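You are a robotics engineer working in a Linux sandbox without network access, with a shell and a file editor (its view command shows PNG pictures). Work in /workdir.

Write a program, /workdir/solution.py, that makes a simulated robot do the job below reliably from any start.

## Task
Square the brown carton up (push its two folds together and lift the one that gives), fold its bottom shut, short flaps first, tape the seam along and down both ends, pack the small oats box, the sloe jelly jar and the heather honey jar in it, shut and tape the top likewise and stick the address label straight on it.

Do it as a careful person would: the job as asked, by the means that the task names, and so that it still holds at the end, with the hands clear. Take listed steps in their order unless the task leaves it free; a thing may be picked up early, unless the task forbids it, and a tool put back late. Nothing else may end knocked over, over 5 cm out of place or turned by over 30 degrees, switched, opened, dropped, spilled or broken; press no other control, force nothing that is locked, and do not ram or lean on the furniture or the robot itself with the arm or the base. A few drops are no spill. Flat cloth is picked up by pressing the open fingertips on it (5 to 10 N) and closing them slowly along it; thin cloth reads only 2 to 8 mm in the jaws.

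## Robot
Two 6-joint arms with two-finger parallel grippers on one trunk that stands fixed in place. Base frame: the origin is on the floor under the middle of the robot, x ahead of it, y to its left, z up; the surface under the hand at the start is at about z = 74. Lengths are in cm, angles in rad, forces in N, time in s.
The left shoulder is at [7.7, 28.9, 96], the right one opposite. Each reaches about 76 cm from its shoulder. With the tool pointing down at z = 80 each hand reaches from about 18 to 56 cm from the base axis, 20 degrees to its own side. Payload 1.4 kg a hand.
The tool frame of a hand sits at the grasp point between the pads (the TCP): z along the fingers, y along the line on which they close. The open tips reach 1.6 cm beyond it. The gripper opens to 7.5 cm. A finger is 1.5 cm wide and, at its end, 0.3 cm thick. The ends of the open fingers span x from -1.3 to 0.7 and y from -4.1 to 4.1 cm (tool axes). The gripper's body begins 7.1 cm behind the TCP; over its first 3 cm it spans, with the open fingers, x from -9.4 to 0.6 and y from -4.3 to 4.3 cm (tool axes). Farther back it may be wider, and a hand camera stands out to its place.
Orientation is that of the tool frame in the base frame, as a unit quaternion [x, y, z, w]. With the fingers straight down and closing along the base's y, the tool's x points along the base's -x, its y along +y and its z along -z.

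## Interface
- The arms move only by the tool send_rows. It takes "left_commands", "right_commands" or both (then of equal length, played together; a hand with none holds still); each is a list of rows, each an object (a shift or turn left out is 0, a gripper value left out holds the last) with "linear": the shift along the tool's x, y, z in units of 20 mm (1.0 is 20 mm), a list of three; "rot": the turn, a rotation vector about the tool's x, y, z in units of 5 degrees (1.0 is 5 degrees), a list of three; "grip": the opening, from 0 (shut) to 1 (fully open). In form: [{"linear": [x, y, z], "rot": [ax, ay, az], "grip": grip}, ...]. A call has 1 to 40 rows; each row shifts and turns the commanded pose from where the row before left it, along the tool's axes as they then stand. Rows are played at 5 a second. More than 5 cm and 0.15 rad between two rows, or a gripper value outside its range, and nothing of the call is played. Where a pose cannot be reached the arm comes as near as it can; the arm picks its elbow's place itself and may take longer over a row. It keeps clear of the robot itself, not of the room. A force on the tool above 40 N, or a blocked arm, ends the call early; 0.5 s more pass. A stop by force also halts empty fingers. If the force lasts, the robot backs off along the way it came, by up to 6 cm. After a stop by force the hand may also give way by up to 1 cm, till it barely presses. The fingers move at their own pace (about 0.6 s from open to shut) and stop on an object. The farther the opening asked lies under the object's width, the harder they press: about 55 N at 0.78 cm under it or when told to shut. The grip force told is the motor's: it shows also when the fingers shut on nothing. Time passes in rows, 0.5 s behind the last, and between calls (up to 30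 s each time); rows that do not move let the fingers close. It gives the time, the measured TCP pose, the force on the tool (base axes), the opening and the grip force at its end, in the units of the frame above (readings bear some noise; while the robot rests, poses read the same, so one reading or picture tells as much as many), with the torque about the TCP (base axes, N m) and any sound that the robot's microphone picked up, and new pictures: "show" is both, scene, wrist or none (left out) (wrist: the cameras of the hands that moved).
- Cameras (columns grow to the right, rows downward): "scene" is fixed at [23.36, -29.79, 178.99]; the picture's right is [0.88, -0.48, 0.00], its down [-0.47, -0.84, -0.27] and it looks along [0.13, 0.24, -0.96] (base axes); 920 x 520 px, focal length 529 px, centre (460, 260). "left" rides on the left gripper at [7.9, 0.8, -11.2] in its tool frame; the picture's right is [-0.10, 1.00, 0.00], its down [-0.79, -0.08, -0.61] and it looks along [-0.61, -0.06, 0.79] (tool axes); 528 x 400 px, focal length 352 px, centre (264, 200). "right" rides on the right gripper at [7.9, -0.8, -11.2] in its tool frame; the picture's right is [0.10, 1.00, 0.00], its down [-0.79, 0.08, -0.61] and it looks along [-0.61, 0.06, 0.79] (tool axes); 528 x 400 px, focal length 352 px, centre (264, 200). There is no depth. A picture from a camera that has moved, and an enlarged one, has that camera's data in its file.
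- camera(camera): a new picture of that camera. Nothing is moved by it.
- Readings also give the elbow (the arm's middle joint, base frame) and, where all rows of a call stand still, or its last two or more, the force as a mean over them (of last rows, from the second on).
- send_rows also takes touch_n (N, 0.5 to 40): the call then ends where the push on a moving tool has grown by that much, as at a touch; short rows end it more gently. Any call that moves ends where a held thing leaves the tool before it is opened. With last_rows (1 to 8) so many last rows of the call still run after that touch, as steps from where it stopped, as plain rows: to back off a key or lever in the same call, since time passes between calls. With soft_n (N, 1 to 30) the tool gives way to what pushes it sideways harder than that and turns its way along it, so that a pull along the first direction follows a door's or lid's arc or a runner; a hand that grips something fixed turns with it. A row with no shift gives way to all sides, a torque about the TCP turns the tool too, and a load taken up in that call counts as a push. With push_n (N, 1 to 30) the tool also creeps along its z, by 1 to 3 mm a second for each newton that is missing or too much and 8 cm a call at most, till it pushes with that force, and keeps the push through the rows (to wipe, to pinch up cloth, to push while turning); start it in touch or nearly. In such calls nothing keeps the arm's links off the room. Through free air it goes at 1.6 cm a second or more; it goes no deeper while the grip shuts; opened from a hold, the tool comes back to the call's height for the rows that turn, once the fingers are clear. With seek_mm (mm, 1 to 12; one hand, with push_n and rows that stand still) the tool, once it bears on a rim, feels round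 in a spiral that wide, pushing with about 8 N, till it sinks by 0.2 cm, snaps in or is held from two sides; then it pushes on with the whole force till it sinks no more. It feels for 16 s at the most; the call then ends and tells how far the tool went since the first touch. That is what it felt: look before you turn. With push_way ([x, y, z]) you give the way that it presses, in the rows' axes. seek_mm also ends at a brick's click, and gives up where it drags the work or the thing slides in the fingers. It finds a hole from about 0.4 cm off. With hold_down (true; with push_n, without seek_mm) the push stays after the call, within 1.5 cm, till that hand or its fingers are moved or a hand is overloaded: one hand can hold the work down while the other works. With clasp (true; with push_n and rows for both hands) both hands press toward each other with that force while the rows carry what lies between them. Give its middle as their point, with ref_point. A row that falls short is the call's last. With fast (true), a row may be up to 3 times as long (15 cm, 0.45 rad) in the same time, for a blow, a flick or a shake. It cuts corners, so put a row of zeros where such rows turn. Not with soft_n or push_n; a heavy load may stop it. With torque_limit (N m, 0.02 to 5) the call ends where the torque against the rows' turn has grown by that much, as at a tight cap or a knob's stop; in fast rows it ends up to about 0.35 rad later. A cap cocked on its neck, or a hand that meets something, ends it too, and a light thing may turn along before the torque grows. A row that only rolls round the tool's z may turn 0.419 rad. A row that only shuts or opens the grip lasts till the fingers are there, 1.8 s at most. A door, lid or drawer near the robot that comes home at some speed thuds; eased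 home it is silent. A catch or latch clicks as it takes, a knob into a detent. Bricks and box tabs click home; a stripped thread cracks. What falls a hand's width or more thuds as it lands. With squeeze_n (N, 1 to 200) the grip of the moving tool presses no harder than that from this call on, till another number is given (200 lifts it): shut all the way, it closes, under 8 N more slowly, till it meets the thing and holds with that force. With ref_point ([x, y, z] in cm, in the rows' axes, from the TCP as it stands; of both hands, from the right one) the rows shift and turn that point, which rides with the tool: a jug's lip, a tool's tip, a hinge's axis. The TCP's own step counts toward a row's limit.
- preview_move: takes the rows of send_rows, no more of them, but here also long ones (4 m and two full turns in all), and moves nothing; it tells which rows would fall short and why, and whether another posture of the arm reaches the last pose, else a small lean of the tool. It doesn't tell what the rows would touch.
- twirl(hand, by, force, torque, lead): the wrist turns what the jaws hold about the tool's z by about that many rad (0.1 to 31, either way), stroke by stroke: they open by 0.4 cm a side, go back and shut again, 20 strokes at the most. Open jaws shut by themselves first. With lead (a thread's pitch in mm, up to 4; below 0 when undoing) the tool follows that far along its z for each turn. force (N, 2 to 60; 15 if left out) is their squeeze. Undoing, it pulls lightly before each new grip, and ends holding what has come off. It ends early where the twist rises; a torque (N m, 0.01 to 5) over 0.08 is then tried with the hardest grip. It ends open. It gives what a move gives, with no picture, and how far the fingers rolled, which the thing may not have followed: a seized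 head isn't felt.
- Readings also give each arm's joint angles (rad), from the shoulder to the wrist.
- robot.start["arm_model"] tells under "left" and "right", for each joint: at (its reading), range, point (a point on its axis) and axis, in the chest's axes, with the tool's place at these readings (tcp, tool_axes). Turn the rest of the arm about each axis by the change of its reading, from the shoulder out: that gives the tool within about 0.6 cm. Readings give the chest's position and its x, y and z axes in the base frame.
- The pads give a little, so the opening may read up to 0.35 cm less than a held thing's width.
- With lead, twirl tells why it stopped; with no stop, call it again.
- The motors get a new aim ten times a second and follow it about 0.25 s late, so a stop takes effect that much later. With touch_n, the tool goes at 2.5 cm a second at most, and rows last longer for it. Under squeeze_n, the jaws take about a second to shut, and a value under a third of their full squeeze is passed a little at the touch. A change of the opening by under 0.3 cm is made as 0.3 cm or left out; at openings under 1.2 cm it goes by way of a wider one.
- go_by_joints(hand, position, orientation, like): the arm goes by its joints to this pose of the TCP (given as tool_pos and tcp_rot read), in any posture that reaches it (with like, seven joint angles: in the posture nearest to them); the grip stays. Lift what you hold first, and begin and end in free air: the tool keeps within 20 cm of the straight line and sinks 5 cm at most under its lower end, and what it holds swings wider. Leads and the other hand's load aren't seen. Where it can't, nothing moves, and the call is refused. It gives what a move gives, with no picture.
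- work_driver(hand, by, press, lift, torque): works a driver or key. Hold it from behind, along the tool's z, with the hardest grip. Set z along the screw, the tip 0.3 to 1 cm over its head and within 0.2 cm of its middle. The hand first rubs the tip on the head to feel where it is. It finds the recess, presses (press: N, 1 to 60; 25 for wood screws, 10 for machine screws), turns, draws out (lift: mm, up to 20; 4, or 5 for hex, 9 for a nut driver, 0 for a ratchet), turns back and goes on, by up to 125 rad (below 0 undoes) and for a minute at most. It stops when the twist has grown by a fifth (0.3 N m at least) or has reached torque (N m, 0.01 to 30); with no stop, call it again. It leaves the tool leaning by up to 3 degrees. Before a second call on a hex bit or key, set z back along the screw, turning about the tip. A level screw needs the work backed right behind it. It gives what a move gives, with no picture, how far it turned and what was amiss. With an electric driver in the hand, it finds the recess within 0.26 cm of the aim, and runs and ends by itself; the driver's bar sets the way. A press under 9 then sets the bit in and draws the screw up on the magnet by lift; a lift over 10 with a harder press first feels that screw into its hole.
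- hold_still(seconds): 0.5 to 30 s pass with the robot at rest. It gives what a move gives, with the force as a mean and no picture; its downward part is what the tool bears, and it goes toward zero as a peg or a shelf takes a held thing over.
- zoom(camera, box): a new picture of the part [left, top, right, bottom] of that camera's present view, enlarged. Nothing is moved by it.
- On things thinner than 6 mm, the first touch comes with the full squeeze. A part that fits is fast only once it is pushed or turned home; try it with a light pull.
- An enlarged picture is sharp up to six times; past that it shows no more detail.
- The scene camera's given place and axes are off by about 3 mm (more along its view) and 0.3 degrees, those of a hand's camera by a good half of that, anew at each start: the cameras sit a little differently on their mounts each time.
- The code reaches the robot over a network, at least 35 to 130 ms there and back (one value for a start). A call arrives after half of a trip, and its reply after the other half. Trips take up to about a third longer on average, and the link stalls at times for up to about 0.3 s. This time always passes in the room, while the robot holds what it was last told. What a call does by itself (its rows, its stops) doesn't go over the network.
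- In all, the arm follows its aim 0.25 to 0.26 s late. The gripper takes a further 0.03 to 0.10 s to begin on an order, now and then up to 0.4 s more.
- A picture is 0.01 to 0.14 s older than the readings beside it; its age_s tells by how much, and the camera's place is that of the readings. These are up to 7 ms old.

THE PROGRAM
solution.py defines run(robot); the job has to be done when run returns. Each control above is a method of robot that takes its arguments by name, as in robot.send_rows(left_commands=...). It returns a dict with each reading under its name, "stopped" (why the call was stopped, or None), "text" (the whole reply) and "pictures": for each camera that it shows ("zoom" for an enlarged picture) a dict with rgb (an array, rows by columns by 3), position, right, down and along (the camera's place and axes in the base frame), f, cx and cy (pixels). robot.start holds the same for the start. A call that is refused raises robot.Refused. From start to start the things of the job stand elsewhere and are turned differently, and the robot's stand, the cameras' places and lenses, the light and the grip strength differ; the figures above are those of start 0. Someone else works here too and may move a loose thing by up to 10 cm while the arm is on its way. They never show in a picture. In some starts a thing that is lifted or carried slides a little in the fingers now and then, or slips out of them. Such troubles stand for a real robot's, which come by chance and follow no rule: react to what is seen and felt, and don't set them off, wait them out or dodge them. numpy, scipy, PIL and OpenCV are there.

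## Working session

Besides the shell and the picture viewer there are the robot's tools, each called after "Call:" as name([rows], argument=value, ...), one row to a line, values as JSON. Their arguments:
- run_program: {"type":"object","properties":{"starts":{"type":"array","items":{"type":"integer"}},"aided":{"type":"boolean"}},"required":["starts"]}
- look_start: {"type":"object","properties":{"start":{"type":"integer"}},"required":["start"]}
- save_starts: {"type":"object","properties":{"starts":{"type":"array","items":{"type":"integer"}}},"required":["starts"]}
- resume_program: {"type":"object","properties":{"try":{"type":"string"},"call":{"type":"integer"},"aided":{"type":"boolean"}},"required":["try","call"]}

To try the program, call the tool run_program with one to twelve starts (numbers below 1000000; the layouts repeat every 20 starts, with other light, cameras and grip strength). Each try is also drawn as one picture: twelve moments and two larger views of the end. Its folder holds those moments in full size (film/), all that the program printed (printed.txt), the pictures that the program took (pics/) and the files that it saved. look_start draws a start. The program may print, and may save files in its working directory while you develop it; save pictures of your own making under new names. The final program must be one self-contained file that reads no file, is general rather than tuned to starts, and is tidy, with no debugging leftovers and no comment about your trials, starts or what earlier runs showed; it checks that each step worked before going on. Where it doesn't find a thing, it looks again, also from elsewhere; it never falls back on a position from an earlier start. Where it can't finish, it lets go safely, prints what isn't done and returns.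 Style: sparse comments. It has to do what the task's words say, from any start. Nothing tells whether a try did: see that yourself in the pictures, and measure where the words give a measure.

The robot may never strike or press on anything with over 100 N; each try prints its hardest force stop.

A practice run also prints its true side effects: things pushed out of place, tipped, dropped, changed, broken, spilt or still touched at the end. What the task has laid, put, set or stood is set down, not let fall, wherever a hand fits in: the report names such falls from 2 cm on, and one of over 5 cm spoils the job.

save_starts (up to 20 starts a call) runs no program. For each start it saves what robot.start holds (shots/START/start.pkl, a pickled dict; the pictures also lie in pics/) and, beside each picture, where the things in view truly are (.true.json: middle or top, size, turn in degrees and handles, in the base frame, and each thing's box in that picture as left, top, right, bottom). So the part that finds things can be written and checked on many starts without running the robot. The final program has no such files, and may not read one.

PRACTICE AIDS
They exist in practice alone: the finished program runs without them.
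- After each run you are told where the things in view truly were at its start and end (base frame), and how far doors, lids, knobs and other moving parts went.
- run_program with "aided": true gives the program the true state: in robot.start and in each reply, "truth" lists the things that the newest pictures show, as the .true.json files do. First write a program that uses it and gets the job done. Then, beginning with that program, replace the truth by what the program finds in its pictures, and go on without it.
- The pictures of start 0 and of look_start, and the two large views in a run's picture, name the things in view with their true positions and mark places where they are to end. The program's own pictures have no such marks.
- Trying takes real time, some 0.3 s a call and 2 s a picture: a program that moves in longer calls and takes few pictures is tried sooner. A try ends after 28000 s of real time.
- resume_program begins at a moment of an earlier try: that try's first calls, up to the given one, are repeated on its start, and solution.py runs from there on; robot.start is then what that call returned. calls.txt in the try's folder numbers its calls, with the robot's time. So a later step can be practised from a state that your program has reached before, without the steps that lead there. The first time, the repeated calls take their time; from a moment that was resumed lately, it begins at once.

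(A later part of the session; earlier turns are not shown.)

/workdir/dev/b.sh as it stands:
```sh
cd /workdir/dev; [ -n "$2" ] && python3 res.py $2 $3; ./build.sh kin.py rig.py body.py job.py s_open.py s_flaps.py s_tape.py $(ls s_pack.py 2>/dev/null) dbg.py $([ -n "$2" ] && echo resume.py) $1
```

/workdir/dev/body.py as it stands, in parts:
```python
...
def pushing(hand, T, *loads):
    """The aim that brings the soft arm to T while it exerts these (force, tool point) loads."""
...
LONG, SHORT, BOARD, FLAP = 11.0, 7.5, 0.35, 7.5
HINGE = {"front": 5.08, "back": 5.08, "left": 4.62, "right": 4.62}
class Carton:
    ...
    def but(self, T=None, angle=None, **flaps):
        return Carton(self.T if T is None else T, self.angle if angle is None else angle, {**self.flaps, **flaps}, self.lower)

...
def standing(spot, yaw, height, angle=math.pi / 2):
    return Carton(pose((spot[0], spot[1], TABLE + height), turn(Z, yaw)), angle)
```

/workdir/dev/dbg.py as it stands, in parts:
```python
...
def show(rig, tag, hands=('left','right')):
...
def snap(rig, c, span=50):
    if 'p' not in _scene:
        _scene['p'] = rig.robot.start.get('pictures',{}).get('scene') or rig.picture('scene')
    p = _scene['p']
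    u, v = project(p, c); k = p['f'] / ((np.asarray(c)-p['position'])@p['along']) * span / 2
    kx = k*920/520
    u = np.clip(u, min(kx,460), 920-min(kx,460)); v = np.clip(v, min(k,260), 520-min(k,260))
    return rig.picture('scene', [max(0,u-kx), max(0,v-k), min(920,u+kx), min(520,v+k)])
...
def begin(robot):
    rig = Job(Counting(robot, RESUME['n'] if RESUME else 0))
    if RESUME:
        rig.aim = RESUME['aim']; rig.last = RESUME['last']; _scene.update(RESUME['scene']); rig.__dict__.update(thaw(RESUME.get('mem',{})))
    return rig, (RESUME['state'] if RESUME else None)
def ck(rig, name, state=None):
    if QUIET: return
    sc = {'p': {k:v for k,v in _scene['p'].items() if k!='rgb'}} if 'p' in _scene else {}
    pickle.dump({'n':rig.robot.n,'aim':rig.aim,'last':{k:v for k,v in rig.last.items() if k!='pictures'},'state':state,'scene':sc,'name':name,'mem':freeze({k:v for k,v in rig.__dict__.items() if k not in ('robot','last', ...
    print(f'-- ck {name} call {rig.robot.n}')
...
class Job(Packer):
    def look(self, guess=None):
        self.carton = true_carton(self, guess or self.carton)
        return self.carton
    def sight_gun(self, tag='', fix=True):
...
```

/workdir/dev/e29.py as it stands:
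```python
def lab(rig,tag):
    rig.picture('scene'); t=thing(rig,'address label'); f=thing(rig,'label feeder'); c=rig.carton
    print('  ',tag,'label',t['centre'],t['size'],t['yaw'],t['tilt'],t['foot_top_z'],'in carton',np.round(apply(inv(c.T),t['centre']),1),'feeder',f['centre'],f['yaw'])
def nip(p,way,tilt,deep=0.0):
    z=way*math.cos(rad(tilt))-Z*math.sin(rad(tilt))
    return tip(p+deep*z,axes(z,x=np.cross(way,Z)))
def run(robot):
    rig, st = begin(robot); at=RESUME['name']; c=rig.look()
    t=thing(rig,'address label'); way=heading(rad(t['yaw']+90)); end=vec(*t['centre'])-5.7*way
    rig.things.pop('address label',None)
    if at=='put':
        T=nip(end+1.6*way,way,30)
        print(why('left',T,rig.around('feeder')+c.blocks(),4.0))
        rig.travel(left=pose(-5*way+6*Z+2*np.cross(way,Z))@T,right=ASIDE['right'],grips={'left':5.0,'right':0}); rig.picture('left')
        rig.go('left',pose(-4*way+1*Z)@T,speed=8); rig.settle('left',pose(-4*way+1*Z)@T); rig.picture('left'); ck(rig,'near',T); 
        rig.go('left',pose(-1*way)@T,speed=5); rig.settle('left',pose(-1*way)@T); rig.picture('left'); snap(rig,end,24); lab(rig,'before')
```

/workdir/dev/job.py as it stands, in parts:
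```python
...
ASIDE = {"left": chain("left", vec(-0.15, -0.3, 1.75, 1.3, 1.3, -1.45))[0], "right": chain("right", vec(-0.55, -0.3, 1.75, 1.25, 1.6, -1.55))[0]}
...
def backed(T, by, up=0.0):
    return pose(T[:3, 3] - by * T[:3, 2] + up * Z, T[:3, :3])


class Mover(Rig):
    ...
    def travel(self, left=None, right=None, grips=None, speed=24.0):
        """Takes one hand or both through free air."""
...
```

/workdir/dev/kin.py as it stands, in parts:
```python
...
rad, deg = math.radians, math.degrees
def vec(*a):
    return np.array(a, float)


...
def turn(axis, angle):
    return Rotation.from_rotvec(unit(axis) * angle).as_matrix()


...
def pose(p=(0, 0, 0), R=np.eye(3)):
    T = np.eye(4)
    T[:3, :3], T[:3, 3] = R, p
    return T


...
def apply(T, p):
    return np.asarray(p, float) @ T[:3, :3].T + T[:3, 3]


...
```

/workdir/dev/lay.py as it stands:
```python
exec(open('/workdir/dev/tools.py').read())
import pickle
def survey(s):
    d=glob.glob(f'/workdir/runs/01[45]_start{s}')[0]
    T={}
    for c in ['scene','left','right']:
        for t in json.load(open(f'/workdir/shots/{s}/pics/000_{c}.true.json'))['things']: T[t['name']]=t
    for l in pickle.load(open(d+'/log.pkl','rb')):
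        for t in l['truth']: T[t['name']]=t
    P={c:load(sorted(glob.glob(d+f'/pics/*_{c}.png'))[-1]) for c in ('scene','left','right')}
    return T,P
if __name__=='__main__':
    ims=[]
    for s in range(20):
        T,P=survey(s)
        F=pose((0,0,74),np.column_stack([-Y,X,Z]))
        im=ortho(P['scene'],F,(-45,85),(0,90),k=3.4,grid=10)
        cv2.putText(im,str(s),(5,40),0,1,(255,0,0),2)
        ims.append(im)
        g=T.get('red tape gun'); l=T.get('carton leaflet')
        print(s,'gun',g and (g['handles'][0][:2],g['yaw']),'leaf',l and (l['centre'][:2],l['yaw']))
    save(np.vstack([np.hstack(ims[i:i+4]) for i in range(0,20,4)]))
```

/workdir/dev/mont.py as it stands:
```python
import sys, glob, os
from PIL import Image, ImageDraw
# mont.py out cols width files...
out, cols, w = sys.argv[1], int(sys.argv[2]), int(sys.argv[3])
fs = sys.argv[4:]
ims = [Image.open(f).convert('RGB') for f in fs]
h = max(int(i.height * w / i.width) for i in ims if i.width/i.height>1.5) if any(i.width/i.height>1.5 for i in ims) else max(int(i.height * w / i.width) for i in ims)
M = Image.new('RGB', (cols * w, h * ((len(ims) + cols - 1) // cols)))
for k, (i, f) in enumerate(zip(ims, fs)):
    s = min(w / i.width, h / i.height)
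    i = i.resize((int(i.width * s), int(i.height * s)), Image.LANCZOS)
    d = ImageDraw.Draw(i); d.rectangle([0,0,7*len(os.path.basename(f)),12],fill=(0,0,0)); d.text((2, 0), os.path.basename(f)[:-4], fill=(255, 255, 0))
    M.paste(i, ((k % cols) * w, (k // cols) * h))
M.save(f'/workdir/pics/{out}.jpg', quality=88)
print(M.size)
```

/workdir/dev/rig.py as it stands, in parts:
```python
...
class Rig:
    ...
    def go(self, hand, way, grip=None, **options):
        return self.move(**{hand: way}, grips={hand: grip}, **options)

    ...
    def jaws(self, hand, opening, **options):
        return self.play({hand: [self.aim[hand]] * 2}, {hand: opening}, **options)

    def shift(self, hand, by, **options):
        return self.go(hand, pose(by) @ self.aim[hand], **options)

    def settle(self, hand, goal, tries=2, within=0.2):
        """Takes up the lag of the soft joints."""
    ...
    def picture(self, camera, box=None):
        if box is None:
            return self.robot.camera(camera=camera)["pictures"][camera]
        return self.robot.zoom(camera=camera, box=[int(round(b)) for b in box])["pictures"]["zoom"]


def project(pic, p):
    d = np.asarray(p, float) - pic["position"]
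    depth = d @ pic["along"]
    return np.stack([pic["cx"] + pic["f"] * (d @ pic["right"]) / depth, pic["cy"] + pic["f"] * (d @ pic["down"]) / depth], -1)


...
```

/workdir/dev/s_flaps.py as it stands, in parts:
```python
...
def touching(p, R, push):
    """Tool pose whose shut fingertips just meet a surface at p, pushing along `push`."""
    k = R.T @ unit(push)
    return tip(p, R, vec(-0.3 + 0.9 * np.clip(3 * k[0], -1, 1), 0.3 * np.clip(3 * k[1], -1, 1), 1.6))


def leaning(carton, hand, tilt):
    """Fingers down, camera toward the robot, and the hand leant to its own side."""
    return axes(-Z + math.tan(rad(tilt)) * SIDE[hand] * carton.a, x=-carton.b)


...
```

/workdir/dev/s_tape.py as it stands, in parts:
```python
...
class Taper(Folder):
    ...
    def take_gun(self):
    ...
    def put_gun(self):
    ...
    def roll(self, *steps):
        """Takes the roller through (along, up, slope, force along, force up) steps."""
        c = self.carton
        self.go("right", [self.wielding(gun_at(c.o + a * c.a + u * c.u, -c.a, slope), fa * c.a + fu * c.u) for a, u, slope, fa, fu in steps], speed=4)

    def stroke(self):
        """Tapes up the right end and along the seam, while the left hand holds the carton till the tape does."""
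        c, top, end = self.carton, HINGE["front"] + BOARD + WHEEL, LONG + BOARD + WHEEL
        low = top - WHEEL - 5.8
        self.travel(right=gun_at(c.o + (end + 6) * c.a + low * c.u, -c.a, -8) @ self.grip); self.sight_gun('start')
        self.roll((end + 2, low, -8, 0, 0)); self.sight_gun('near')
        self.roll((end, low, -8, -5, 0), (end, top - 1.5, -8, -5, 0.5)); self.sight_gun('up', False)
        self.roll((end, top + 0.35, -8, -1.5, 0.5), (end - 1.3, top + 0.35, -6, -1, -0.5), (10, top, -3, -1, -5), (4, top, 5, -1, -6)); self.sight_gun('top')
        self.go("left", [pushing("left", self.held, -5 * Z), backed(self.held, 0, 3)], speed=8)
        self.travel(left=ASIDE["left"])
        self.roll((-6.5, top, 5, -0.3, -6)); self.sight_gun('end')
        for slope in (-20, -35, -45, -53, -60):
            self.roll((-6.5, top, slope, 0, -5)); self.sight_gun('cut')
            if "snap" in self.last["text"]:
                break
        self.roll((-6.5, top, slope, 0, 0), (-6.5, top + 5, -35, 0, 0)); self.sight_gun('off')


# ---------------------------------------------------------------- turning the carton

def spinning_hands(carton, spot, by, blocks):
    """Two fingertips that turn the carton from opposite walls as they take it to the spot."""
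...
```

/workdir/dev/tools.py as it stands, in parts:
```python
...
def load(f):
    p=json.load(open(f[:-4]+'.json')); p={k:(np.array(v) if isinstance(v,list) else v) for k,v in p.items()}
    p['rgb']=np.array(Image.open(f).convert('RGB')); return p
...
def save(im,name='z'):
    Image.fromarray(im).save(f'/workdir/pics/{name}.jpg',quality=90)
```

Call:
resume_program(try="080_start27", call=374, aided=true)

```text
start 27: the program ran to its end; ended at 702 s after 13 calls; force stops 0; side effects: none; picture: runs/084_start27/film.png
truly, at the start (base frame, cm): brown carton middle [38.3, -16.7, 74.2], turned -110.0 degrees; small oats box middle [46.3, 27.3, 75.8], turned 80.0 degrees; brown carton inside top [34.1, -15.2, 81.8], turned -110.0 degrees; sloe jelly jar middle [28.2, 15.1, 77.1], turned -118.0 degrees; heather honey jar middle [23.0, 27.1, 77.1], turned 69.0 degrees; address label middle [45.1, 9.6, 81.5], turned -124.0 degrees; brown carton left bottom flap middle [31.5, -10.5, 74.8], turned to 0.0 degrees (shut 90.0, open 0.0); brown carton front bottom flap middle [29.9, -13.7, 74.2], turned to 0.0 degrees (shut 90.0, open 0.0); brown carton left wall middle [39.5, -13.4, 74.8], turned to 2.0 degrees (shut 90.0, open 0.0); brown carton back bottom flap middle [24.8, -27.8, 75.1], turned to 0.0 degrees (shut 90.0, open 0.0); brown carton left top flap middle [47.5, -16.3, 74.8], turned to 0.0 degrees (shut 90.0, open 0.0); brown carton back wall middle [33.2, -30.8, 75.1], turned to 178.0 degrees (shut 90.0, open 0.0); brown carton front top flap middle [46.6, -19.7, 74.2], turned to 0.0 degrees (shut 90.0, open 0.0); label feeder middle [47.3, 8.1, 77.7], turned -124.0 degrees; brown carton back top flap middle [41.6, -33.8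, 75.1], turned to 0.0 degrees (shut 90.0, open 0.0)
truly, at the end (base frame, cm): brown carton middle [24.9, -12.0, 79.2], turned 95.0 degrees; address label middle [45.1, 9.6, 81.5], turned -124.0 degrees; label feeder middle [47.3, 8.1, 77.7], turned -124.0 degrees; brown carton right wall middle [31.5, 0.1, 79.2], turned to 87.9 degrees (shut 90.0, open 0.0); brown carton right top flap middle [32.0, -3.7, 83.8], turned to 91.9 degrees (shut 90.0, open 0.0); brown carton back wall middle [40.1, -10.1, 79.2], turned to 92.1 degrees (shut 90.0, open 0.0); brown carton back top flap middle [36.3, -10.4, 84.3], turned to 90.3 degrees (shut 90.0, open 0.0); brown carton front top flap middle [28.7, -11.7, 84.3], turned to 90.3 degrees (shut 90.0, open 0.0); brown carton left top flap middle [33.1, -18.4, 83.9], turned to 90.0 degrees (shut 90.0, open 0.0); brown carton left wall middle [33.6, -22.2, 79.2], turned to 87.9 degrees (shut 90.0, open 0.0); red tape gun middle [44.3, -54.7, 76.9], turned 24.0 degrees
truly, parts that move: brown carton left bottom flap turns from 90 (shut) to 0 (open) degrees: 0 at the start, 0 to 0 on the way, 0 at the end; brown carton front bottom flap turns from 90 (shut) to 0 (open) degrees: 0 at the start, 0 to 0 on the way, 0 at the end; brown carton left wall turns from 90 (shut) to 0 (open) degrees: 2 at the start, 2 to 87.9 on the way, 87.9 at the end; brown carton back bottom flap turns from 90 (shut) to 0 (open) degrees: 0 at the start, 0 to 0 on the way, 0 at the end; brown carton left top flap turns from 90 (shut) to 0 (open) degrees: 0 at the start, 0 to 90 on the way, 90 at the end; brown carton back wall turns from 90 (shut) to 0 (open) degrees: 178 at the start, 92.1 to 178 on the way, 92.1 at the end; brown carton front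 top flap turns from 90 (shut) to 0 (open) degrees: 0 at the start, 0 to 90.3 on the way, 90.3 at the end; brown carton back top flap turns from 90 (shut) to 0 (open) degrees: 0 at the start, 0 to 90.3 on the way, 90.3 at the end
   o[ 32.5 -11.   79.1] yaw95  th87.9 lT=90 rT=92
table:7.3
-- ck near call 381
   before label [45.1, 9.6, 81.5] [7.6, 11.4, 0.0] -124.0 0 [81.4, 81.6] in carton [-19.4  14.4   2.4] feeder [47.3, 8.1, 77.7] -124.0
```

```bash
cd /workdir/dev; P=../runs/084_start27/pics; ls $P | tail -12 | grep png; python3 mont.py z 2 600 $(ls $P/*_left.png | tail -3) $(ls $P/*_zoom.png | tail -1)
```

```text
432_scene.png
434_left.png
438_left.png
442_left.png
443_zoom.png
444_scene.png
(1200, 678)
```

View /workdir/pics/z.jpg

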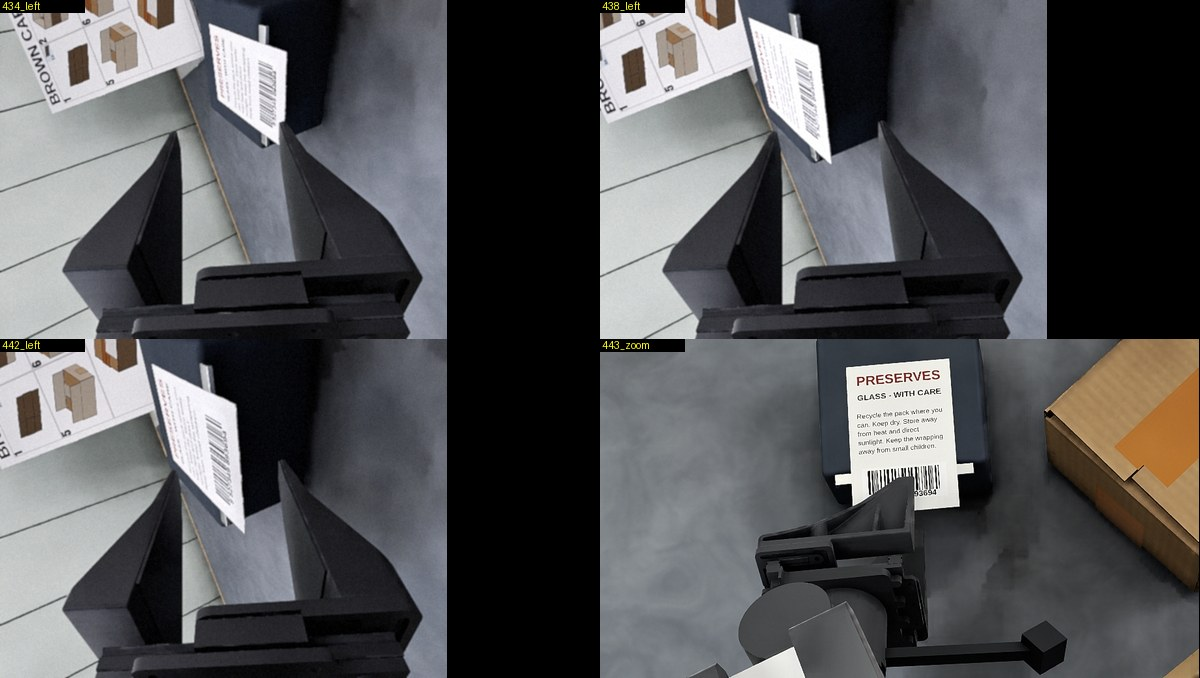

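```bash
cd /workdir/dev; cat > v1.py <<'E'
exec(open('/workdir/dev/tools.py').read())
p=load('/workdir/runs/084_start27/pics/442_left.png')
uv=vec((180.5,29.5),(279.6,77.9),(289,227.7),(212,138))
L=pose((45.1,9.6,81.5),turn(Z,rad(-124)))
q=vec((3.8,5.7,0),(3.8,-5.7,0),(-3.8,-5.7,0),(-3.8,5.7,0))
f=lambda x:L@pose(x[:3],Rotation.from_rotvec(x[3:]).as_matrix())
s=least_squares(lambda x:(project(p,apply(f(x),q))-uv).ravel(),np.zeros(6)); print(s.x[:3],np.degrees(s.x[3:]),s.fun)
print(apply(f(s.x),vec(0,-5.7,0))-apply(L,vec(0,-5.7,0)))
E
python3 v1.py
```

```text
[-0.14  0.47 -1.25] [-1.77 -1.49 -0.51] [ 2.26 -1.3  -1.55  0.57  2.13 -0.58 -2.78  1.3 ]
[ 0.5  -0.1  -1.08]
```

```bash
cd /workdir/dev; python3 - <<'E'
s=open('e29.py').read()
s+='''
    if at=='near':
        T=pose((0.5,-0.1,-1.1))@st
        rig.go('left',pose(-1*way)@T,grip=3.0,speed=5); rig.go('left',T,speed=4); rig.settle('left',T); rig.picture('left')
        rig.jaws('left',0,squeeze_n=20); show(rig,'shut',('left',)); rig.picture('left'); lab(rig,'shut')
        for back,up in ((1,1.5),(3,3),(6,5),(10,8)):
            rig.go('left',pose(-back*way+up*Z)@T,speed=4); show(rig,'pull',('left',)); rig.picture('left'); lab(rig,'pull')
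        snap(rig,end,30); ck(rig,'got',T)
'''
open('e29.py','w').write(s)
E
./b.sh e29.py 84 near
```

```text
084_start27 call 381
built
```

Call:
resume_program(try="084_start27", call=381, aided=true)

```text
start 27: the program ran to its end; ended at 712 s after 21 calls; force stops 0; side effects: parcel label is still touched; picture: runs/085_start27/film.png
truly, at the start (base frame, cm): brown carton middle [38.3, -16.7, 74.2], turned -110.0 degrees; small oats box middle [46.3, 27.3, 75.8], turned 80.0 degrees; brown carton inside top [34.1, -15.2, 81.8], turned -110.0 degrees; sloe jelly jar middle [28.2, 15.1, 77.1], turned -118.0 degrees; heather honey jar middle [23.0, 27.1, 77.1], turned 69.0 degrees; address label middle [45.1, 9.6, 81.5], turned -124.0 degrees; brown carton left bottom flap middle [31.5, -10.5, 74.8], turned to 0.0 degrees (shut 90.0, open 0.0); brown carton front bottom flap middle [29.9, -13.7, 74.2], turned to 0.0 degrees (shut 90.0, open 0.0); brown carton left wall middle [39.5, -13.4, 74.8], turned to 2.0 degrees (shut 90.0, open 0.0); brown carton back bottom flap middle [24.8, -27.8, 75.1], turned to 0.0 degrees (shut 90.0, open 0.0); brown carton left top flap middle [47.5, -16.3, 74.8], turned to 0.0 degrees (shut 90.0, open 0.0); brown carton back wall middle [33.2, -30.8, 75.1], turned to 178.0 degrees (shut 90.0, open 0.0); brown carton front top flap middle [46.6, -19.7, 74.2], turned to 0.0 degrees (shut 90.0, open 0.0); label feeder middle [47.3, 8.1, 77.7], turned -124.0 degrees; brown carton back top flap middle [41.6, -33.8, 75.1], turned to 0.0 degrees (shut 90.0, open 0.0)
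truly, at the end (base frame, cm): brown carton middle [24.9, -12.0, 79.2], turned 95.0 degrees; address label middle [35.2, 15.7, 86.8], turned -123.0 degrees; brown carton right wall middle [31.5, 0.1, 79.2], turned to 87.9 degrees (shut 90.0, open 0.0); label feeder middle [47.3, 8.1, 77.7], turned -124.0 degrees; brown carton right top flap middle [32.0, -3.7, 83.8], turned to 91.9 degrees (shut 90.0, open 0.0); brown carton right bottom flap middle [32.0, -3.7, 74.7], turned to 91.4 degrees (shut 90.0, open 0.0); brown carton back top flap middle [36.3, -10.4, 84.3], turned to 90.3 degrees (shut 90.0, open 0.0); brown carton front top flap middle [28.7, -11.7, 84.3], turned to 90.3 degrees (shut 90.0, open 0.0); brown carton back wall middle [40.1, -10.1, 79.2], turned to 92.1 degrees (shut 90.0, open 0.0); brown carton left top flap middle [33.1, -18.4, 83.9], turned to 90.0 degrees (shut 90.0, open 0.0); red tape gun middle [44.3, -54.7, 76.9], turned 24.0 degrees; brown carton left wall middle [33.6, -22.2, 79.2], turned to 87.9 degrees (shut 90.0, open 0.0)
truly, parts that move: brown carton left bottom flap turns from 90 (shut) to 0 (open) degrees: 0 at the start, 0 to 0 on the way, 0 at the end; brown carton front bottom flap turns from 90 (shut) to 0 (open) degrees: 0 at the start, 0 to 0 on the way, 0 at the end; brown carton left wall turns from 90 (shut) to 0 (open) degrees: 2 at the start, 2 to 87.9 on the way, 87.9 at the end; brown carton back bottom flap turns from 90 (shut) to 0 (open) degrees: 0 at the start, 0 to 0 on the way, 0 at the end; brown carton left top flap turns from 90 (shut) to 0 (open) degrees: 0 at the start, 0 to 90 on the way, 90 at the end; brown carton back wall turns from 90 (shut) to 0 (open) degrees: 178 at the start, 92.1 to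 178 on the way, 92.1 at the end; brown carton front top flap turns from 90 (shut) to 0 (open) degrees: 0 at the start, 0 to 90.3 on the way, 90.3 at the end; brown carton back top flap turns from 90 (shut) to 0 (open) degrees: 0 at the start, 0 to 90.3 on the way, 90.3 at the end
   o[ 32.5 -11.   79.1] yaw95  th87.9 fT=90 kT=90 lT=90 rT=92
[704.6] shut | l [41.7 12.3 82.4] e[-0.2  0.2  1.6] r3.6 F[-2  3  3] w0.03 // stops so far: 1
   shut label [45.7, 9.4, 82.4] [7.6, 11.4, 0.0] -124.0 0 [81.5, 83.2] in carton [-19.1  15.    3.3] feeder [47.3, 8.1, 77.7] -124.0
[706.2] pull | l [39.5 12.9 82.9] e[-0.6 -0.   0.2] r1.1 F[ 3 -1  0] w0.03 // stops so far: 1
   pull label [43.5, 10.1, 82.6] [7.6, 11.4, 0.0] -123.0 5 [81.5, 83.7] in carton [-20.   12.9   3.5] feeder [47.3, 8.1, 77.7] -124.0
[707.7] pull | l [37.8 14.2 84.3] e[-0.7  0.1  0.1] r1.4 F[ 1 -2 -2] w0.03 // stops so far: 1
   pull label [41.6, 11.3, 83.3] [7.6, 11.4, 0.0] -123.0 18 [81.5, 85.0] in carton [-21.4  11.1   4.1] feeder [47.3, 8.1, 77.7] -124.0
[709.4] pull | l [35.4 15.8 86.3] e[-0.6  0.1  0.1] r1.4 F[ 2 -1 -3] w0.03 // stops so far: 1
   pull label [38.9, 13.2, 84.3] [7.6, 11.4, 0.0] -123.0 31 [81.5, 87.1] in carton [-23.6   8.6   5.1] feeder [47.3, 8.1, 77.7] -124.0
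[711.4] pull | l [32.1 18.  89.6] e[-0.6  0.   0.4] r1.5 F[ 1 -1 -1] w0.03 // stops so far: 1
   pull label [35.2, 15.7, 86.8] [7.6, 11.4, 0.0] -123.0 41 [83.3, 90.3] in carton [-26.4   5.1   7.6] feeder [47.3, 8.1, 77.7] -124.0
-- ck got call 402
```

```bash
cd /workdir/dev; P=../runs/085_start27/pics; python3 mont.py z 4 340 $(ls $P/*_left.png | tail -6) $(ls $P/*_zoom.png | tail -1)
```

```text
(1360, 384)
```

View /workdir/pics/z.jpg

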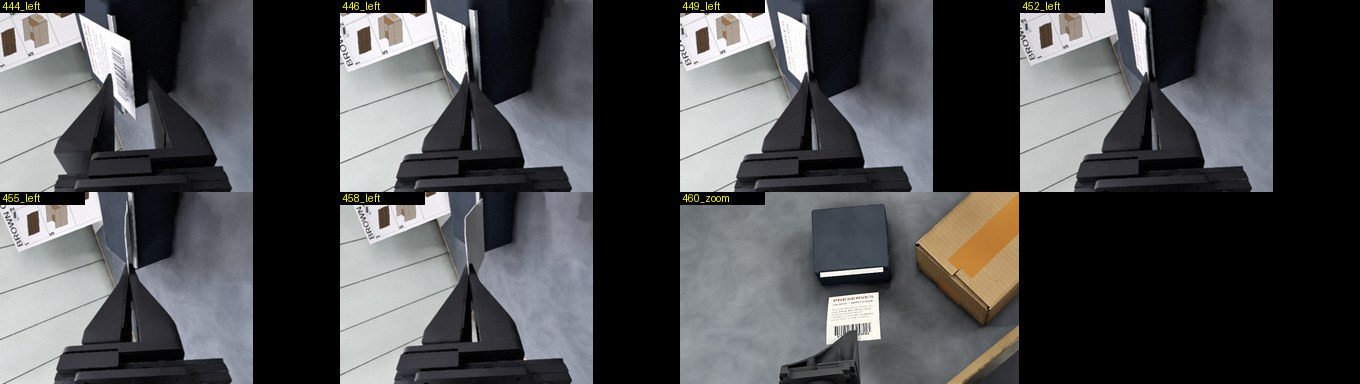

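```bash
cd /workdir/dev; python3 - <<'E'
s=open('e29.py').read()
s+='''
    if at=='got':
        c=rig.carton=standing(c.o,rad(-85),5.2).but(front=1.57,back=1.57,left=1.57,right=1.57); rig.carton.lower=dict(c.flaps); top=HINGE['front']+BOARD
        P=lambda a,u:c.o+a*c.a-3.3*c.b+(top+u)*Z
        arc=lambda d:nip(P(5.7-10.6*math.cos(rad(d)),10.6*math.sin(rad(d))+0.4),c.a,30)
        rig.travel(left=backed(arc(45),0,4)); rig.picture('left'); lab(rig,'over')
        for d in (45,35,22,10,0):
            rig.go('left',arc(d),speed=4); rig.settle('left',arc(d),tries=1); lab(rig,d)
            if d in (35,10,0): rig.picture('left')
        snap(rig,P(0,0),24); ck(rig,'laid')
        R=leaning(c,'right',25); F=lambda a,u,f=0:pushing('right',touching(P(a,u),R,-Z),-f*Z)
        rig.travel(right=F(3.5,4)); rig.go('right',[F(3.5,0.5),F(3.5,0,6),F(-1,0,6)],speed=5); show(rig,'wiped'); lab(rig,'wiped'); snap(rig,P(0,0),24); ck(rig,'wiped')
        rig.go('left',backed(rig.aim['left'],0,0.5),grip=1.3,rest=3); rig.picture('left'); lab(rig,'open')
        for k in (1.5,2.5):
            rig.shift('left',-k*c.a,speed=3); rig.picture('left'); lab(rig,'back')
        rig.shift('left',-5*c.a+4*Z); snap(rig,P(0,0),24)
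        rig.go('right',[F(-5.3,0,6),F(-5.3,3)],speed=5); lab(rig,'end'); rig.travel(**ASIDE); lab(rig,'end'); snap(rig,P(0,0),24)
'''
open('e29.py','w').write(s)
E
./b.sh e29.py 85 got
```

```text
085_start27 call 402
built
```

Call:
resume_program(try="085_start27", call=402, aided=true)

```text
start 27: the program ran to its end; ended at 742 s after 43 calls; force stops 0; side effects: none; picture: runs/086_start27/film.png
truly, at the start (base frame, cm): brown carton middle [38.3, -16.7, 74.2], turned -110.0 degrees; small oats box middle [46.3, 27.3, 75.8], turned 80.0 degrees; brown carton inside top [34.1, -15.2, 81.8], turned -110.0 degrees; sloe jelly jar middle [28.2, 15.1, 77.1], turned -118.0 degrees; heather honey jar middle [23.0, 27.1, 77.1], turned 69.0 degrees; address label middle [45.1, 9.6, 81.5], turned -124.0 degrees; brown carton left bottom flap middle [31.5, -10.5, 74.8], turned to 0.0 degrees (shut 90.0, open 0.0); brown carton front bottom flap middle [29.9, -13.7, 74.2], turned to 0.0 degrees (shut 90.0, open 0.0); brown carton left wall middle [39.5, -13.4, 74.8], turned to 2.0 degrees (shut 90.0, open 0.0); brown carton back bottom flap middle [24.8, -27.8, 75.1], turned to 0.0 degrees (shut 90.0, open 0.0); brown carton left top flap middle [47.5, -16.3, 74.8], turned to 0.0 degrees (shut 90.0, open 0.0); brown carton back wall middle [33.2, -30.8, 75.1], turned to 178.0 degrees (shut 90.0, open 0.0); brown carton front top flap middle [46.6, -19.7, 74.2], turned to 0.0 degrees (shut 90.0, open 0.0); label feeder middle [47.3, 8.1, 77.7], turned -124.0 degrees; brown carton back top flap middle [41.6, -33.8, 75.1], turned to 0.0 degrees (shut 90.0, open 0.0)
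truly, at the end (base frame, cm): brown carton middle [23.8, -6.7, 79.2], turned 93.0 degrees; heather honey jar middle [29.8, -6.1, 77.4], turned -57.0 degrees; address label middle [27.3, -4.8, 84.5], turned -177.0 degrees; red tape gun middle [44.3, -54.7, 76.9], turned 24.0 degrees; brown carton right wall middle [31.0, 5.1, 79.2], turned to 87.9 degrees (shut 90.0, open 0.0); brown carton right top flap middle [31.3, 1.3, 83.8], turned to 91.8 degrees (shut 90.0, open 0.0); label feeder middle [47.3, 8.1, 77.7], turned -124.0 degrees; brown carton left wall middle [32.0, -17.2, 79.2], turned to 87.9 degrees (shut 90.0, open 0.0); brown carton left top flap middle [31.7, -13.4, 83.9], turned to 90.0 degrees (shut 90.0, open 0.0)
truly, parts that move: brown carton left bottom flap turns from 90 (shut) to 0 (open) degrees: 0 at the start, 0 to 0 on the way, 0 at the end; brown carton front bottom flap turns from 90 (shut) to 0 (open) degrees: 0 at the start, 0 to 90 on the way, 90 at the end; brown carton left wall turns from 90 (shut) to 0 (open) degrees: 2 at the start, 2 to 87.9 on the way, 87.9 at the end; brown carton back bottom flap turns from 90 (shut) to 0 (open) degrees: 0 at the start, 0 to 0 on the way, 0 at the end; brown carton left top flap turns from 90 (shut) to 0 (open) degrees: 0 at the start, 0 to 90 on the way, 90 at the end; brown carton back wall turns from 90 (shut) to 0 (open) degrees: 178 at the start, 92.1 to 178 on the way, 92.1 at the end; brown carton front top flap turns from 90 (shut) to 0 (open) degrees: 0 at the start, 0 to 90.3 on the way, 90.3 at the end; brown carton back top flap turns from 90 (shut) to 0 (open) degrees: 0 at the start, 0 to 90.3 on the way, 90.3 at the end
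   o[ 32.5 -11.   79.2] yaw95  th87.9 rB=91 fT=90 kT=90 lT=90 rT=92
   over label [28.6, -11.8, 94.5] [7.6, 11.4, 0.0] -173.0 44 [90.8, 98.2] in carton [ 0.4 -4.  15.3] feeder [47.3, 8.1, 77.7] -124.0
   45 label [28.0, -12.0, 89.2] [7.6, 11.4, 0.0] -175.0 45 [85.5, 93.0] in carton [ 0.6 -4.6 10. ] feeder [47.3, 8.1, 77.7] -124.0
   35 label [28.6, -10.9, 89.0] [7.6, 11.4, 0.0] -174.0 42 [85.3, 92.6] in carton [-0.5 -3.9  9.8] feeder [47.3, 8.1, 77.7] -124.0
   22 label [28.1, -10.4, 87.2] [7.6, 11.4, 0.0] -174.0 30 [84.4, 89.9] in carton [-1.  -4.4  8. ] feeder [47.3, 8.1, 77.7] -124.0
   10 label [28.3, -10.1, 86.1] [7.6, 11.4, 0.0] -174.0 16 [84.5, 87.8] in carton [-1.3 -4.1  6.9] feeder [47.3, 8.1, 77.7] -124.0
   0 label [28.3, -10.2, 85.4] [7.6, 11.4, 0.0] -174.0 1 [84.5, 86.4] in carton [-1.2 -4.1  6.2] feeder [47.3, 8.1, 77.7] -124.0
-- ck laid call 425
[730.1] wiped | l [28.2 -5.  85.8] e[-0.7  0.1  0.9] r1.5 F[-1  2  2] w0.03 | r [ 29.4 -13.7  86.1] e[ 0.8 -2.   1.2] r3.8 F[ 2 -9 12] w0.00 // stops so far: 1
   wiped label [28.2, -10.2, 85.4] [7.6, 11.4, 0.0] -174.0 0 [84.4, 86.4] in carton [-1.2 -4.2  6.2] feeder [47.3, 8.1, 77.7] -124.0
-- ck wiped call 429
   open label [28.2, -10.0, 85.1] [7.6, 11.4, 0.0] -174.0 0 [84.4, 85.8] in carton [-1.4 -4.2  5.9] feeder [47.3, 8.1, 77.7] -124.0
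   back label [28.1, -9.1, 85.1] [7.6, 11.4, 0.0] -175.0 0 [84.4, 85.7] in carton [-2.3 -4.2  5.9] feeder [47.3, 8.1, 77.7] -124.0
   back label [28.1, -9.1, 84.5] [7.6, 11.4, 0.0] -175.0 0 [84.4, 84.5] in carton [-2.3 -4.2  5.3] feeder [47.3, 8.1, 77.7] -124.0
   end label [27.3, -4.8, 84.5] [7.6, 11.4, 0.0] -177.0 0 [84.4, 84.5] in carton [-6.7 -4.7  5.3] feeder [47.3, 8.1, 77.7] -124.0
   end label [27.3, -4.8, 84.5] [7.6, 11.4, 0.0] -177.0 0 [84.4, 84.5] in carton [-6.7 -4.7  5.3] feeder [47.3, 8.1, 77.7] -124.0
```

```bash
cd /workdir/dev; P=../runs/086_start27/pics; python3 mont.py z 4 360 $(ls $P/*_left.png | tail -7) $(ls $P/*_zoom.png | tail -4)
```

```text
(1440, 609)
```

View /workdir/pics/z.jpg

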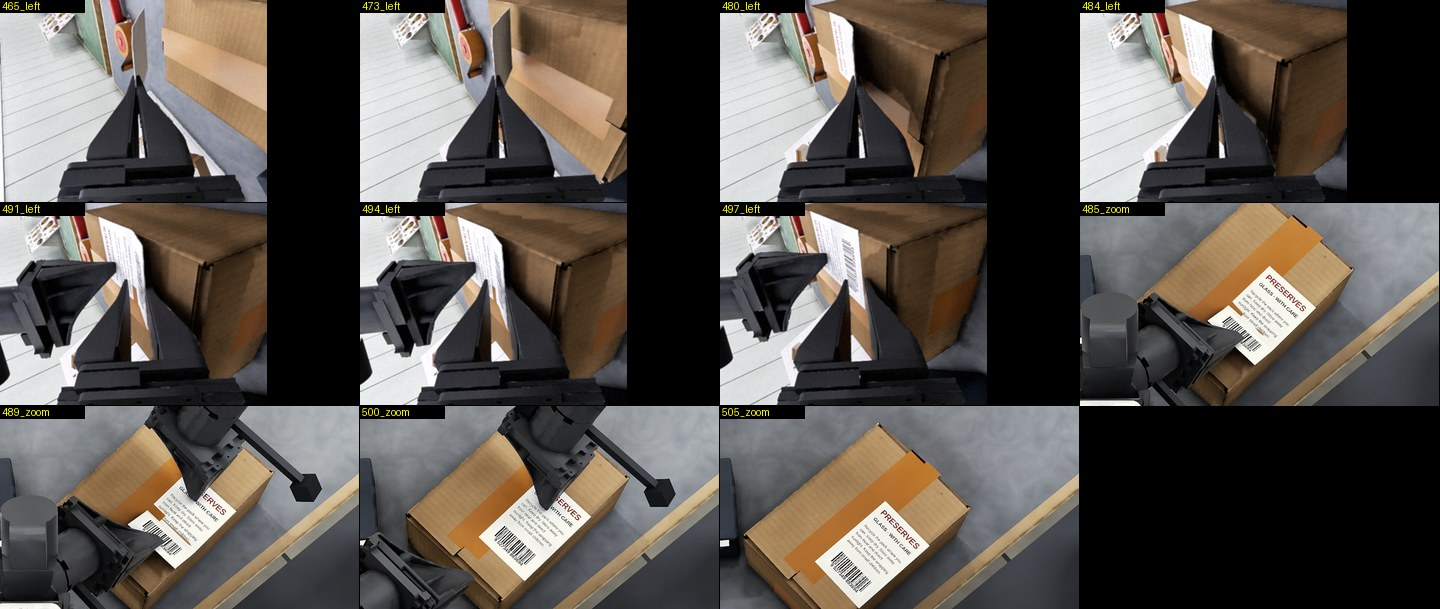

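```bash
cd /workdir/dev; python3 - <<'E'
s=open('s_tape.py').read()
a=s.index("        self.roll((-6.5, top, 5, -0.3, -6))"); b=s.index("\n\n# ---------------------------------------------------------------- turning")
s=s[:a]+'''        self.roll((-7, top, 5, -0.3, -6)); self.sight_gun('end')
        self.roll((-10, top, 5, 0, -3), (-12, top + 0.3, 3, 0, 0), (-18, top + 0.3, -5, 0, 0)); self.sight_gun('beyond')
        for down in (2, 3.5, 5):
            self.roll((-18, top - down, -5, 0, 0)); self.sight_gun('cut')
            if "snap" in self.last["text"]:
                break
        self.roll((-19, top + 4, 0, 0, 0)); self.sight_gun('off')
'''+s[b:]
open('s_tape.py','w').write(s)
E
cat > e30.py <<'E'
def run(robot):
    rig, st = begin(robot); rig.look()
    rig.take_gun(); rig.stroke(); rig.put_gun(); rig.look(); snap(rig,rig.carton.o+5*Z,30); ck(rig,'put')
E
./b.sh e30.py 68 held
```

```text
068_start27 call 109
built
```

Call:
resume_program(try="068_start27", call=109, aided=true)

```text
start 27: the program ran to its end; ended at 229 s after 36 calls; force stops 0; side effects: none; picture: runs/087_start27/film.png
truly, at the start (base frame, cm): brown carton middle [38.3, -16.7, 74.2], turned -110.0 degrees; small oats box middle [46.3, 27.3, 75.8], turned 80.0 degrees; brown carton inside top [34.1, -15.2, 81.8], turned -110.0 degrees; sloe jelly jar middle [28.2, 15.1, 77.1], turned -118.0 degrees; heather honey jar middle [23.0, 27.1, 77.1], turned 69.0 degrees; address label middle [45.1, 9.6, 81.5], turned -124.0 degrees; brown carton left bottom flap middle [31.5, -10.5, 74.8], turned to 0.0 degrees (shut 90.0, open 0.0); brown carton front bottom flap middle [29.9, -13.7, 74.2], turned to 0.0 degrees (shut 90.0, open 0.0); brown carton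 left wall middle [39.5, -13.4, 74.8], turned to 2.0 degrees (shut 90.0, open 0.0); brown carton back bottom flap middle [24.8, -27.8, 75.1], turned to 0.0 degrees (shut 90.0, open 0.0); brown carton left top flap middle [47.5, -16.3, 74.8], turned to 0.0 degrees (shut 90.0, open 0.0); brown carton back wall middle [33.2, -30.8, 75.1], turned to 178.0 degrees (shut 90.0, open 0.0); brown carton front top flap middle [46.6, -19.7, 74.2], turned to 0.0 degrees (shut 90.0, open 0.0); label feeder middle [47.3, 8.1, 77.7], turned -124.0 degrees; brown carton back top flap middle [41.6, -33.8, 75.1], turned to 0.0 degrees (shut 90.0, open 0.0)
truly, at the end (base frame, cm): brown carton middle [30.1, -13.9, 86.6], turned -79.0 degrees; small oats box middle [46.3, 27.3, 75.8], turned 80.0 degrees; brown carton inside top [37.6, -12.5, 91.1], turned -79.0 degrees; sloe jelly jar middle [28.2, 15.1, 77.1], turned -118.0 degrees; heather honey jar middle [23.0, 27.1, 77.1], turned 69.0 degrees; address label middle [45.1, 9.6, 81.5], turned -124.0 degrees; red tape gun middle [44.0, -53.1, 76.9], turned 24.0 degrees; brown carton right wall middle [39.8, -23.7, 86.6], turned to 87.9 degrees (shut 90.0, open 0.0); brown carton right bottom flap middle [39.2, -20.0, 91.0], turned to 94.7 degrees (shut 90.0, open 0.0); brown carton left wall middle [35.6, -1.8, 86.6], turned to 87.9 degrees (shut 90.0, open 0.0); label feeder middle [47.3, 8.1, 77.7], turned -124.0 degrees; brown carton left bottom flap middle [36.2, -5.5, 91.0], turned to 94.5 degrees (shut 90.0, open 0.0); brown carton front top flap middle [30.2, -13.9, 77.8], turned to 2.0 degrees (shut 90.0, open 0.0); brown carton front bottom flap middle [33.8, -13.2, 91.7], turned to 90.5 degrees (shut 90.0, open 0.0)
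truly, parts that move: brown carton left bottom flap turns from 90 (shut) to 0 (open) degrees: 0 at the start, 0 to 167.4 on the way, 94.5 at the end; brown carton front bottom flap turns from 90 (shut) to 0 (open) degrees: 0 at the start, -3.8 to 90.5 on the way, 90.5 at the end; brown carton left wall turns from 90 (shut) to 0 (open) degrees: 2 at the start, 2 to 135 on the way, 87.9 at the end; brown carton back bottom flap turns from 90 (shut) to 0 (open) degrees: 0 at the start, -3.7 to 90.5 on the way, 90.4 at the end; brown carton left top flap turns from 90 (shut) to 0 (open) degrees: 0 at the start, -0.1 to 1.5 on the way, -0.1 at the end; brown carton back wall turns from 90 (shut) to 0 (open) degrees: 178 at the start, 45 to 178 on the way, 92.1 at the end; brown carton front top flap turns from 90 (shut) to 0 (open) degrees: 0 at the start, -0.7 to 6.1 on the way, 2 at the end; brown carton back top flap turns from 90 (shut) to 0 (open) degrees: 0 at the start, -0.2 to 3.1 on the way, 2 at the end
   o[ 37.6 -12.8  86.6] yaw-79  th88.0 fB=90 kB=90 lB=95 rB=95
   start o [ 37.6 -12.8] -79 roller [19.5  1.   0.4] nominal-true [-0.7 -0.7 -0.2] psi -7 w [-0.02 -1.   -0.09]
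   near o [ 37.6 -12.8] -79 roller [14.4  0.5 -0.7] nominal-true [-0.4 -1.  -0.1] psi -8 w [ 0.   -1.   -0.02]
   ~ 190.2 ['heard: rip']
   up o [ 37.6 -12.8] -79 roller [12.7 -0.   5. ] nominal-true [-0.8 -1.  -0.1] psi -8 w [-0.01 -1.   -0.  ]
   ~ 195.5 ['heard: rip, rip, rip']
   top o [ 37.6 -12.8] -79 roller [2.7 0.1 7.1] nominal-true [ 0.5 -0.9 -0.5] psi 3 w [ 0.02 -1.   -0.02]
   ~ 203.9 ['heard: rip, rip']
   end o [ 37.7 -12.7] -79 roller [-7.5  0.6  7.1] nominal-true [ 1.1 -0.9 -0.3] psi 4 w [-0.02 -1.   -0.03]
   ~ 207.4 ['heard: rip']
   beyond o [ 37.7 -12.7] -79 roller [-18.    0.2   7.2] nominal-true [ 1.4 -0.8 -0.2] psi -5 w [-0.01 -1.   -0.02]
   cut o [ 37.7 -12.8] -79 roller [-18.3   0.    5.1] nominal-true [ 1.5 -0.5 -0.1] psi -5 w [ 0.03 -1.   -0.01]
   cut o [ 37.7 -12.8] -79 roller [-18.4   0.1   3.8] nominal-true [ 1.5 -0.5 -0.1] psi -6 w [ 0.02 -1.   -0.01]
   cut o [ 37.7 -12.8] -79 roller [-18.1   0.5   2.5] nominal-true [ 1.3 -0.7 -0. ] psi -5 w [-0.02 -1.   -0.02]
   ~ 213.9 ['heard: snap']
   off o [ 37.7 -12.8] -79 roller [-19.8   0.3  11.5] nominal-true [ 1.6 -0.6 -0. ] psi -2 w [-0.01 -1.   -0.03]
   o[ 37.6 -12.8  86.6] yaw-79  th87.9 fB=90 lB=94 rB=95
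-- ck put call 145
```

```bash
cd /workdir/dev; cat > v1.py <<'E'
exec(open('/workdir/dev/lay.py').read().split("if __name__")[0])
def col(p,q,r=2):
    u,v=project(p,q).astype(int); 
    if not(r<=u<p['rgb'].shape[1]-r and r<=v<p['rgb'].shape[0]-r): return vec(1,1,1)
    return np.median(p['rgb'][v-r:v+r+1,u-r:u+r+1].reshape(-1,3),0)+1
ims=[]
for s in range(20):
    T,P=survey(s); p=P['scene']
    tab=np.median([col(p,vec(x,y,74)) for x in np.arange(36,60,4) for y in np.arange(-60,30,6)],0)
    def rel(q,r=2):
        c=col(p,q,r); l=np.log(c/tab); return f'{l[0]-l[1]:5.2f} {l[1]-l[2]:5.2f} {l[1]:5.2f}|'
    g=T.get('red tape gun'); G=g and pose(g['handles'][0],turn(Z,rad(g['yaw'])))
    top=lambda n,d=(0,0,0):vec(*T[n]['centre'][:2],T[n]['foot_top_z'][1])+d
    print(s,tab.astype(int),'cart',rel(vec(*T['brown carton back wall']['centre'])),'handle',g and rel(G[:3,3]+Z,1),'roll',g and rel(apply(G,vec(16.9,2.6,2.5)),1),'sloe',rel(top('sloe jelly jar')),'honey',rel(top('heather honey jar')),'oats',rel(top('small oats box')))
    ims.append(cv2.resize(p['rgb'],(368,208),interpolation=cv2.INTER_AREA))
save(np.vstack([np.hstack(ims[i:i+4]) for i in range(0,20,4)]))
E
python3 v1.py
```

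```text
0 [129 116  98] cart  0.14  0.21  0.15| handle -0.11 -0.17 -4.75| roll  1.02 -0.05 -0.61| sloe  1.14 -0.05 -0.99| honey -0.03  0.26  0.59| oats -0.10 -0.14  0.78|
1 [116 117  88] cart  0.22  0.06  0.08| handle  0.81 -0.28 -0.44| roll  0.40  0.36  0.05| sloe  0.91 -0.25 -0.50| honey  0.11  0.33  0.32| oats -0.02 -0.24  0.67|
2 [126 108  97] cart  0.13  0.27  0.19| handle  0.96 -0.09 -0.46| roll  0.52  0.02 -0.04| sloe  1.12 -0.02 -0.77| honey -0.00  0.47  0.49| oats -0.13 -0.07  0.84|
3 [147 115  93] cart  0.08  0.16  0.12| handle  0.85 -0.19 -0.39| roll  0.40  0.33 -0.29| sloe  0.89 -0.15 -0.67| honey -0.10  0.24  0.52| oats -0.24 -0.20  0.79|
4 [123 119  87] cart  0.25  0.20  0.16| handle  0.02 -0.22  0.13| roll  0.60 -0.09 -0.30| sloe  1.00 -0.08 -0.56| honey  0.10  0.45  0.49| oats -0.01 -0.16  0.74|
5 [110 116 121] cart  0.26  0.36  0.16| handle -0.02 -0.07 -0.54| roll  0.32  0.47  0.26| sloe  1.17  0.08 -0.85| honey  0.13  0.54  0.40| oats  0.04  0.06  0.67|
6 [112 111 116] cart  0.26  0.40  0.07| handle  1.07  0.03 -0.47| roll  0.33  0.47  0.28| sloe  1.10  0.08 -0.69| honey  0.10  0.59  0.56| oats -0.01  0.05  0.83|
7 [115  97  75] cart  0.15  0.26  0.19| handle  1.02 -0.12 -0.57| roll  0.24  0.30  0.29| sloe  1.12  0.05 -0.75| honey -0.01  0.45  0.63| oats -0.12 -0.17  0.90|
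8 [123 116  99] cart  0.18  0.13  0.11| handle None roll None sloe  1.40 -0.08 -1.35| honey  0.09  0.46  0.23| oats -0.04 -0.16  0.70|
9 [151 128 102] cart  0.07  0.12  0.09| handle  0.80 -0.24 -0.50| roll  0.26  0.48  0.00| sloe  1.20 -0.10 -1.11| honey -0.04  0.40  0.32| oats -0.16 -0.24  0.50|
10 [110 118 117] cart -0.04 -0.10 -1.06| handle  1.07  0.02 -0.51| roll  0.35  0.57  0.25| sloe  0.96 -0.00 -0.47| honey  0.14  0.57  0.39| oats  0.04 -0.00  0.63|
11 [91 88 85] cart  0.22  0.31  0.08| handle -0.09 -0.21 -1.48| roll  0.42  0.71  0.16| sloe  1.16 -0.08 -0.84| honey  0.05  0.45  0.59| oats -0.04 -0.04  0.88|
12 [150 134 135] cart  0.11  0.30  0.03| handle None roll None sloe  1.07  0.05 -0.89| honey -0.02  0.52  0.41| oats -0.12  0.01  0.65|
13 [115 104  96] cart  0.14  0.23  0.20| handle -0.20 -0.30 -1.60| roll  0.07  0.03  0.44| sloe  1.01 -0.08 -0.72| honey -0.01  0.33  0.53| oats -0.09 -0.08  0.79|
14 [125 116  98] cart  0.11  0.13  0.10| handle -0.08 -0.17 -4.75| roll  0.48  0.48 -0.35| sloe  0.78 -0.21 -0.46| honey -0.03  0.17  0.47| oats -0.09 -0.18  0.64|
15 [107 108  91] cart  0.23  0.22  0.09| handle  0.01 -0.17 -4.68| roll  1.12 -0.00 -0.75| sloe  1.09 -0.09 -0.77| honey  0.10  0.45  0.39| oats  0.03 -0.12  0.54|
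16 [131 113  90] cart  0.12  0.14  0.07| handle None roll None sloe  0.52 -0.27 -0.30| honey -0.02  0.26  0.30| oats -0.12 -0.19  0.61|
17 [114 113  91] cart  0.25  0.16  0.11| handle -0.01 -0.26 -1.73| roll  1.19 -0.16 -0.65| sloe  1.14 -0.11 -0.76| honey  0.15  0.48  0.29| oats  0.02 -0.16  0.67|
18 [137 118 118] cart  0.08  0.34  0.25| handle -0.19 -0.09 -0.64| roll  0.18  0.51  0.37| sloe  1.02  0.06 -0.80| honey -0.06  0.52  0.54| oats -0.13  0.02  0.73|
19 [ 93 115 117] cart  0.25  0.25  0.19| handle  1.32 -0.14 -1.01| roll  1.09  0.42 -0.82| sloe  1.46 -0.04 -1.25| honey  0.17  0.55  0.34| oats  0.05 -0.05  0.71|
```

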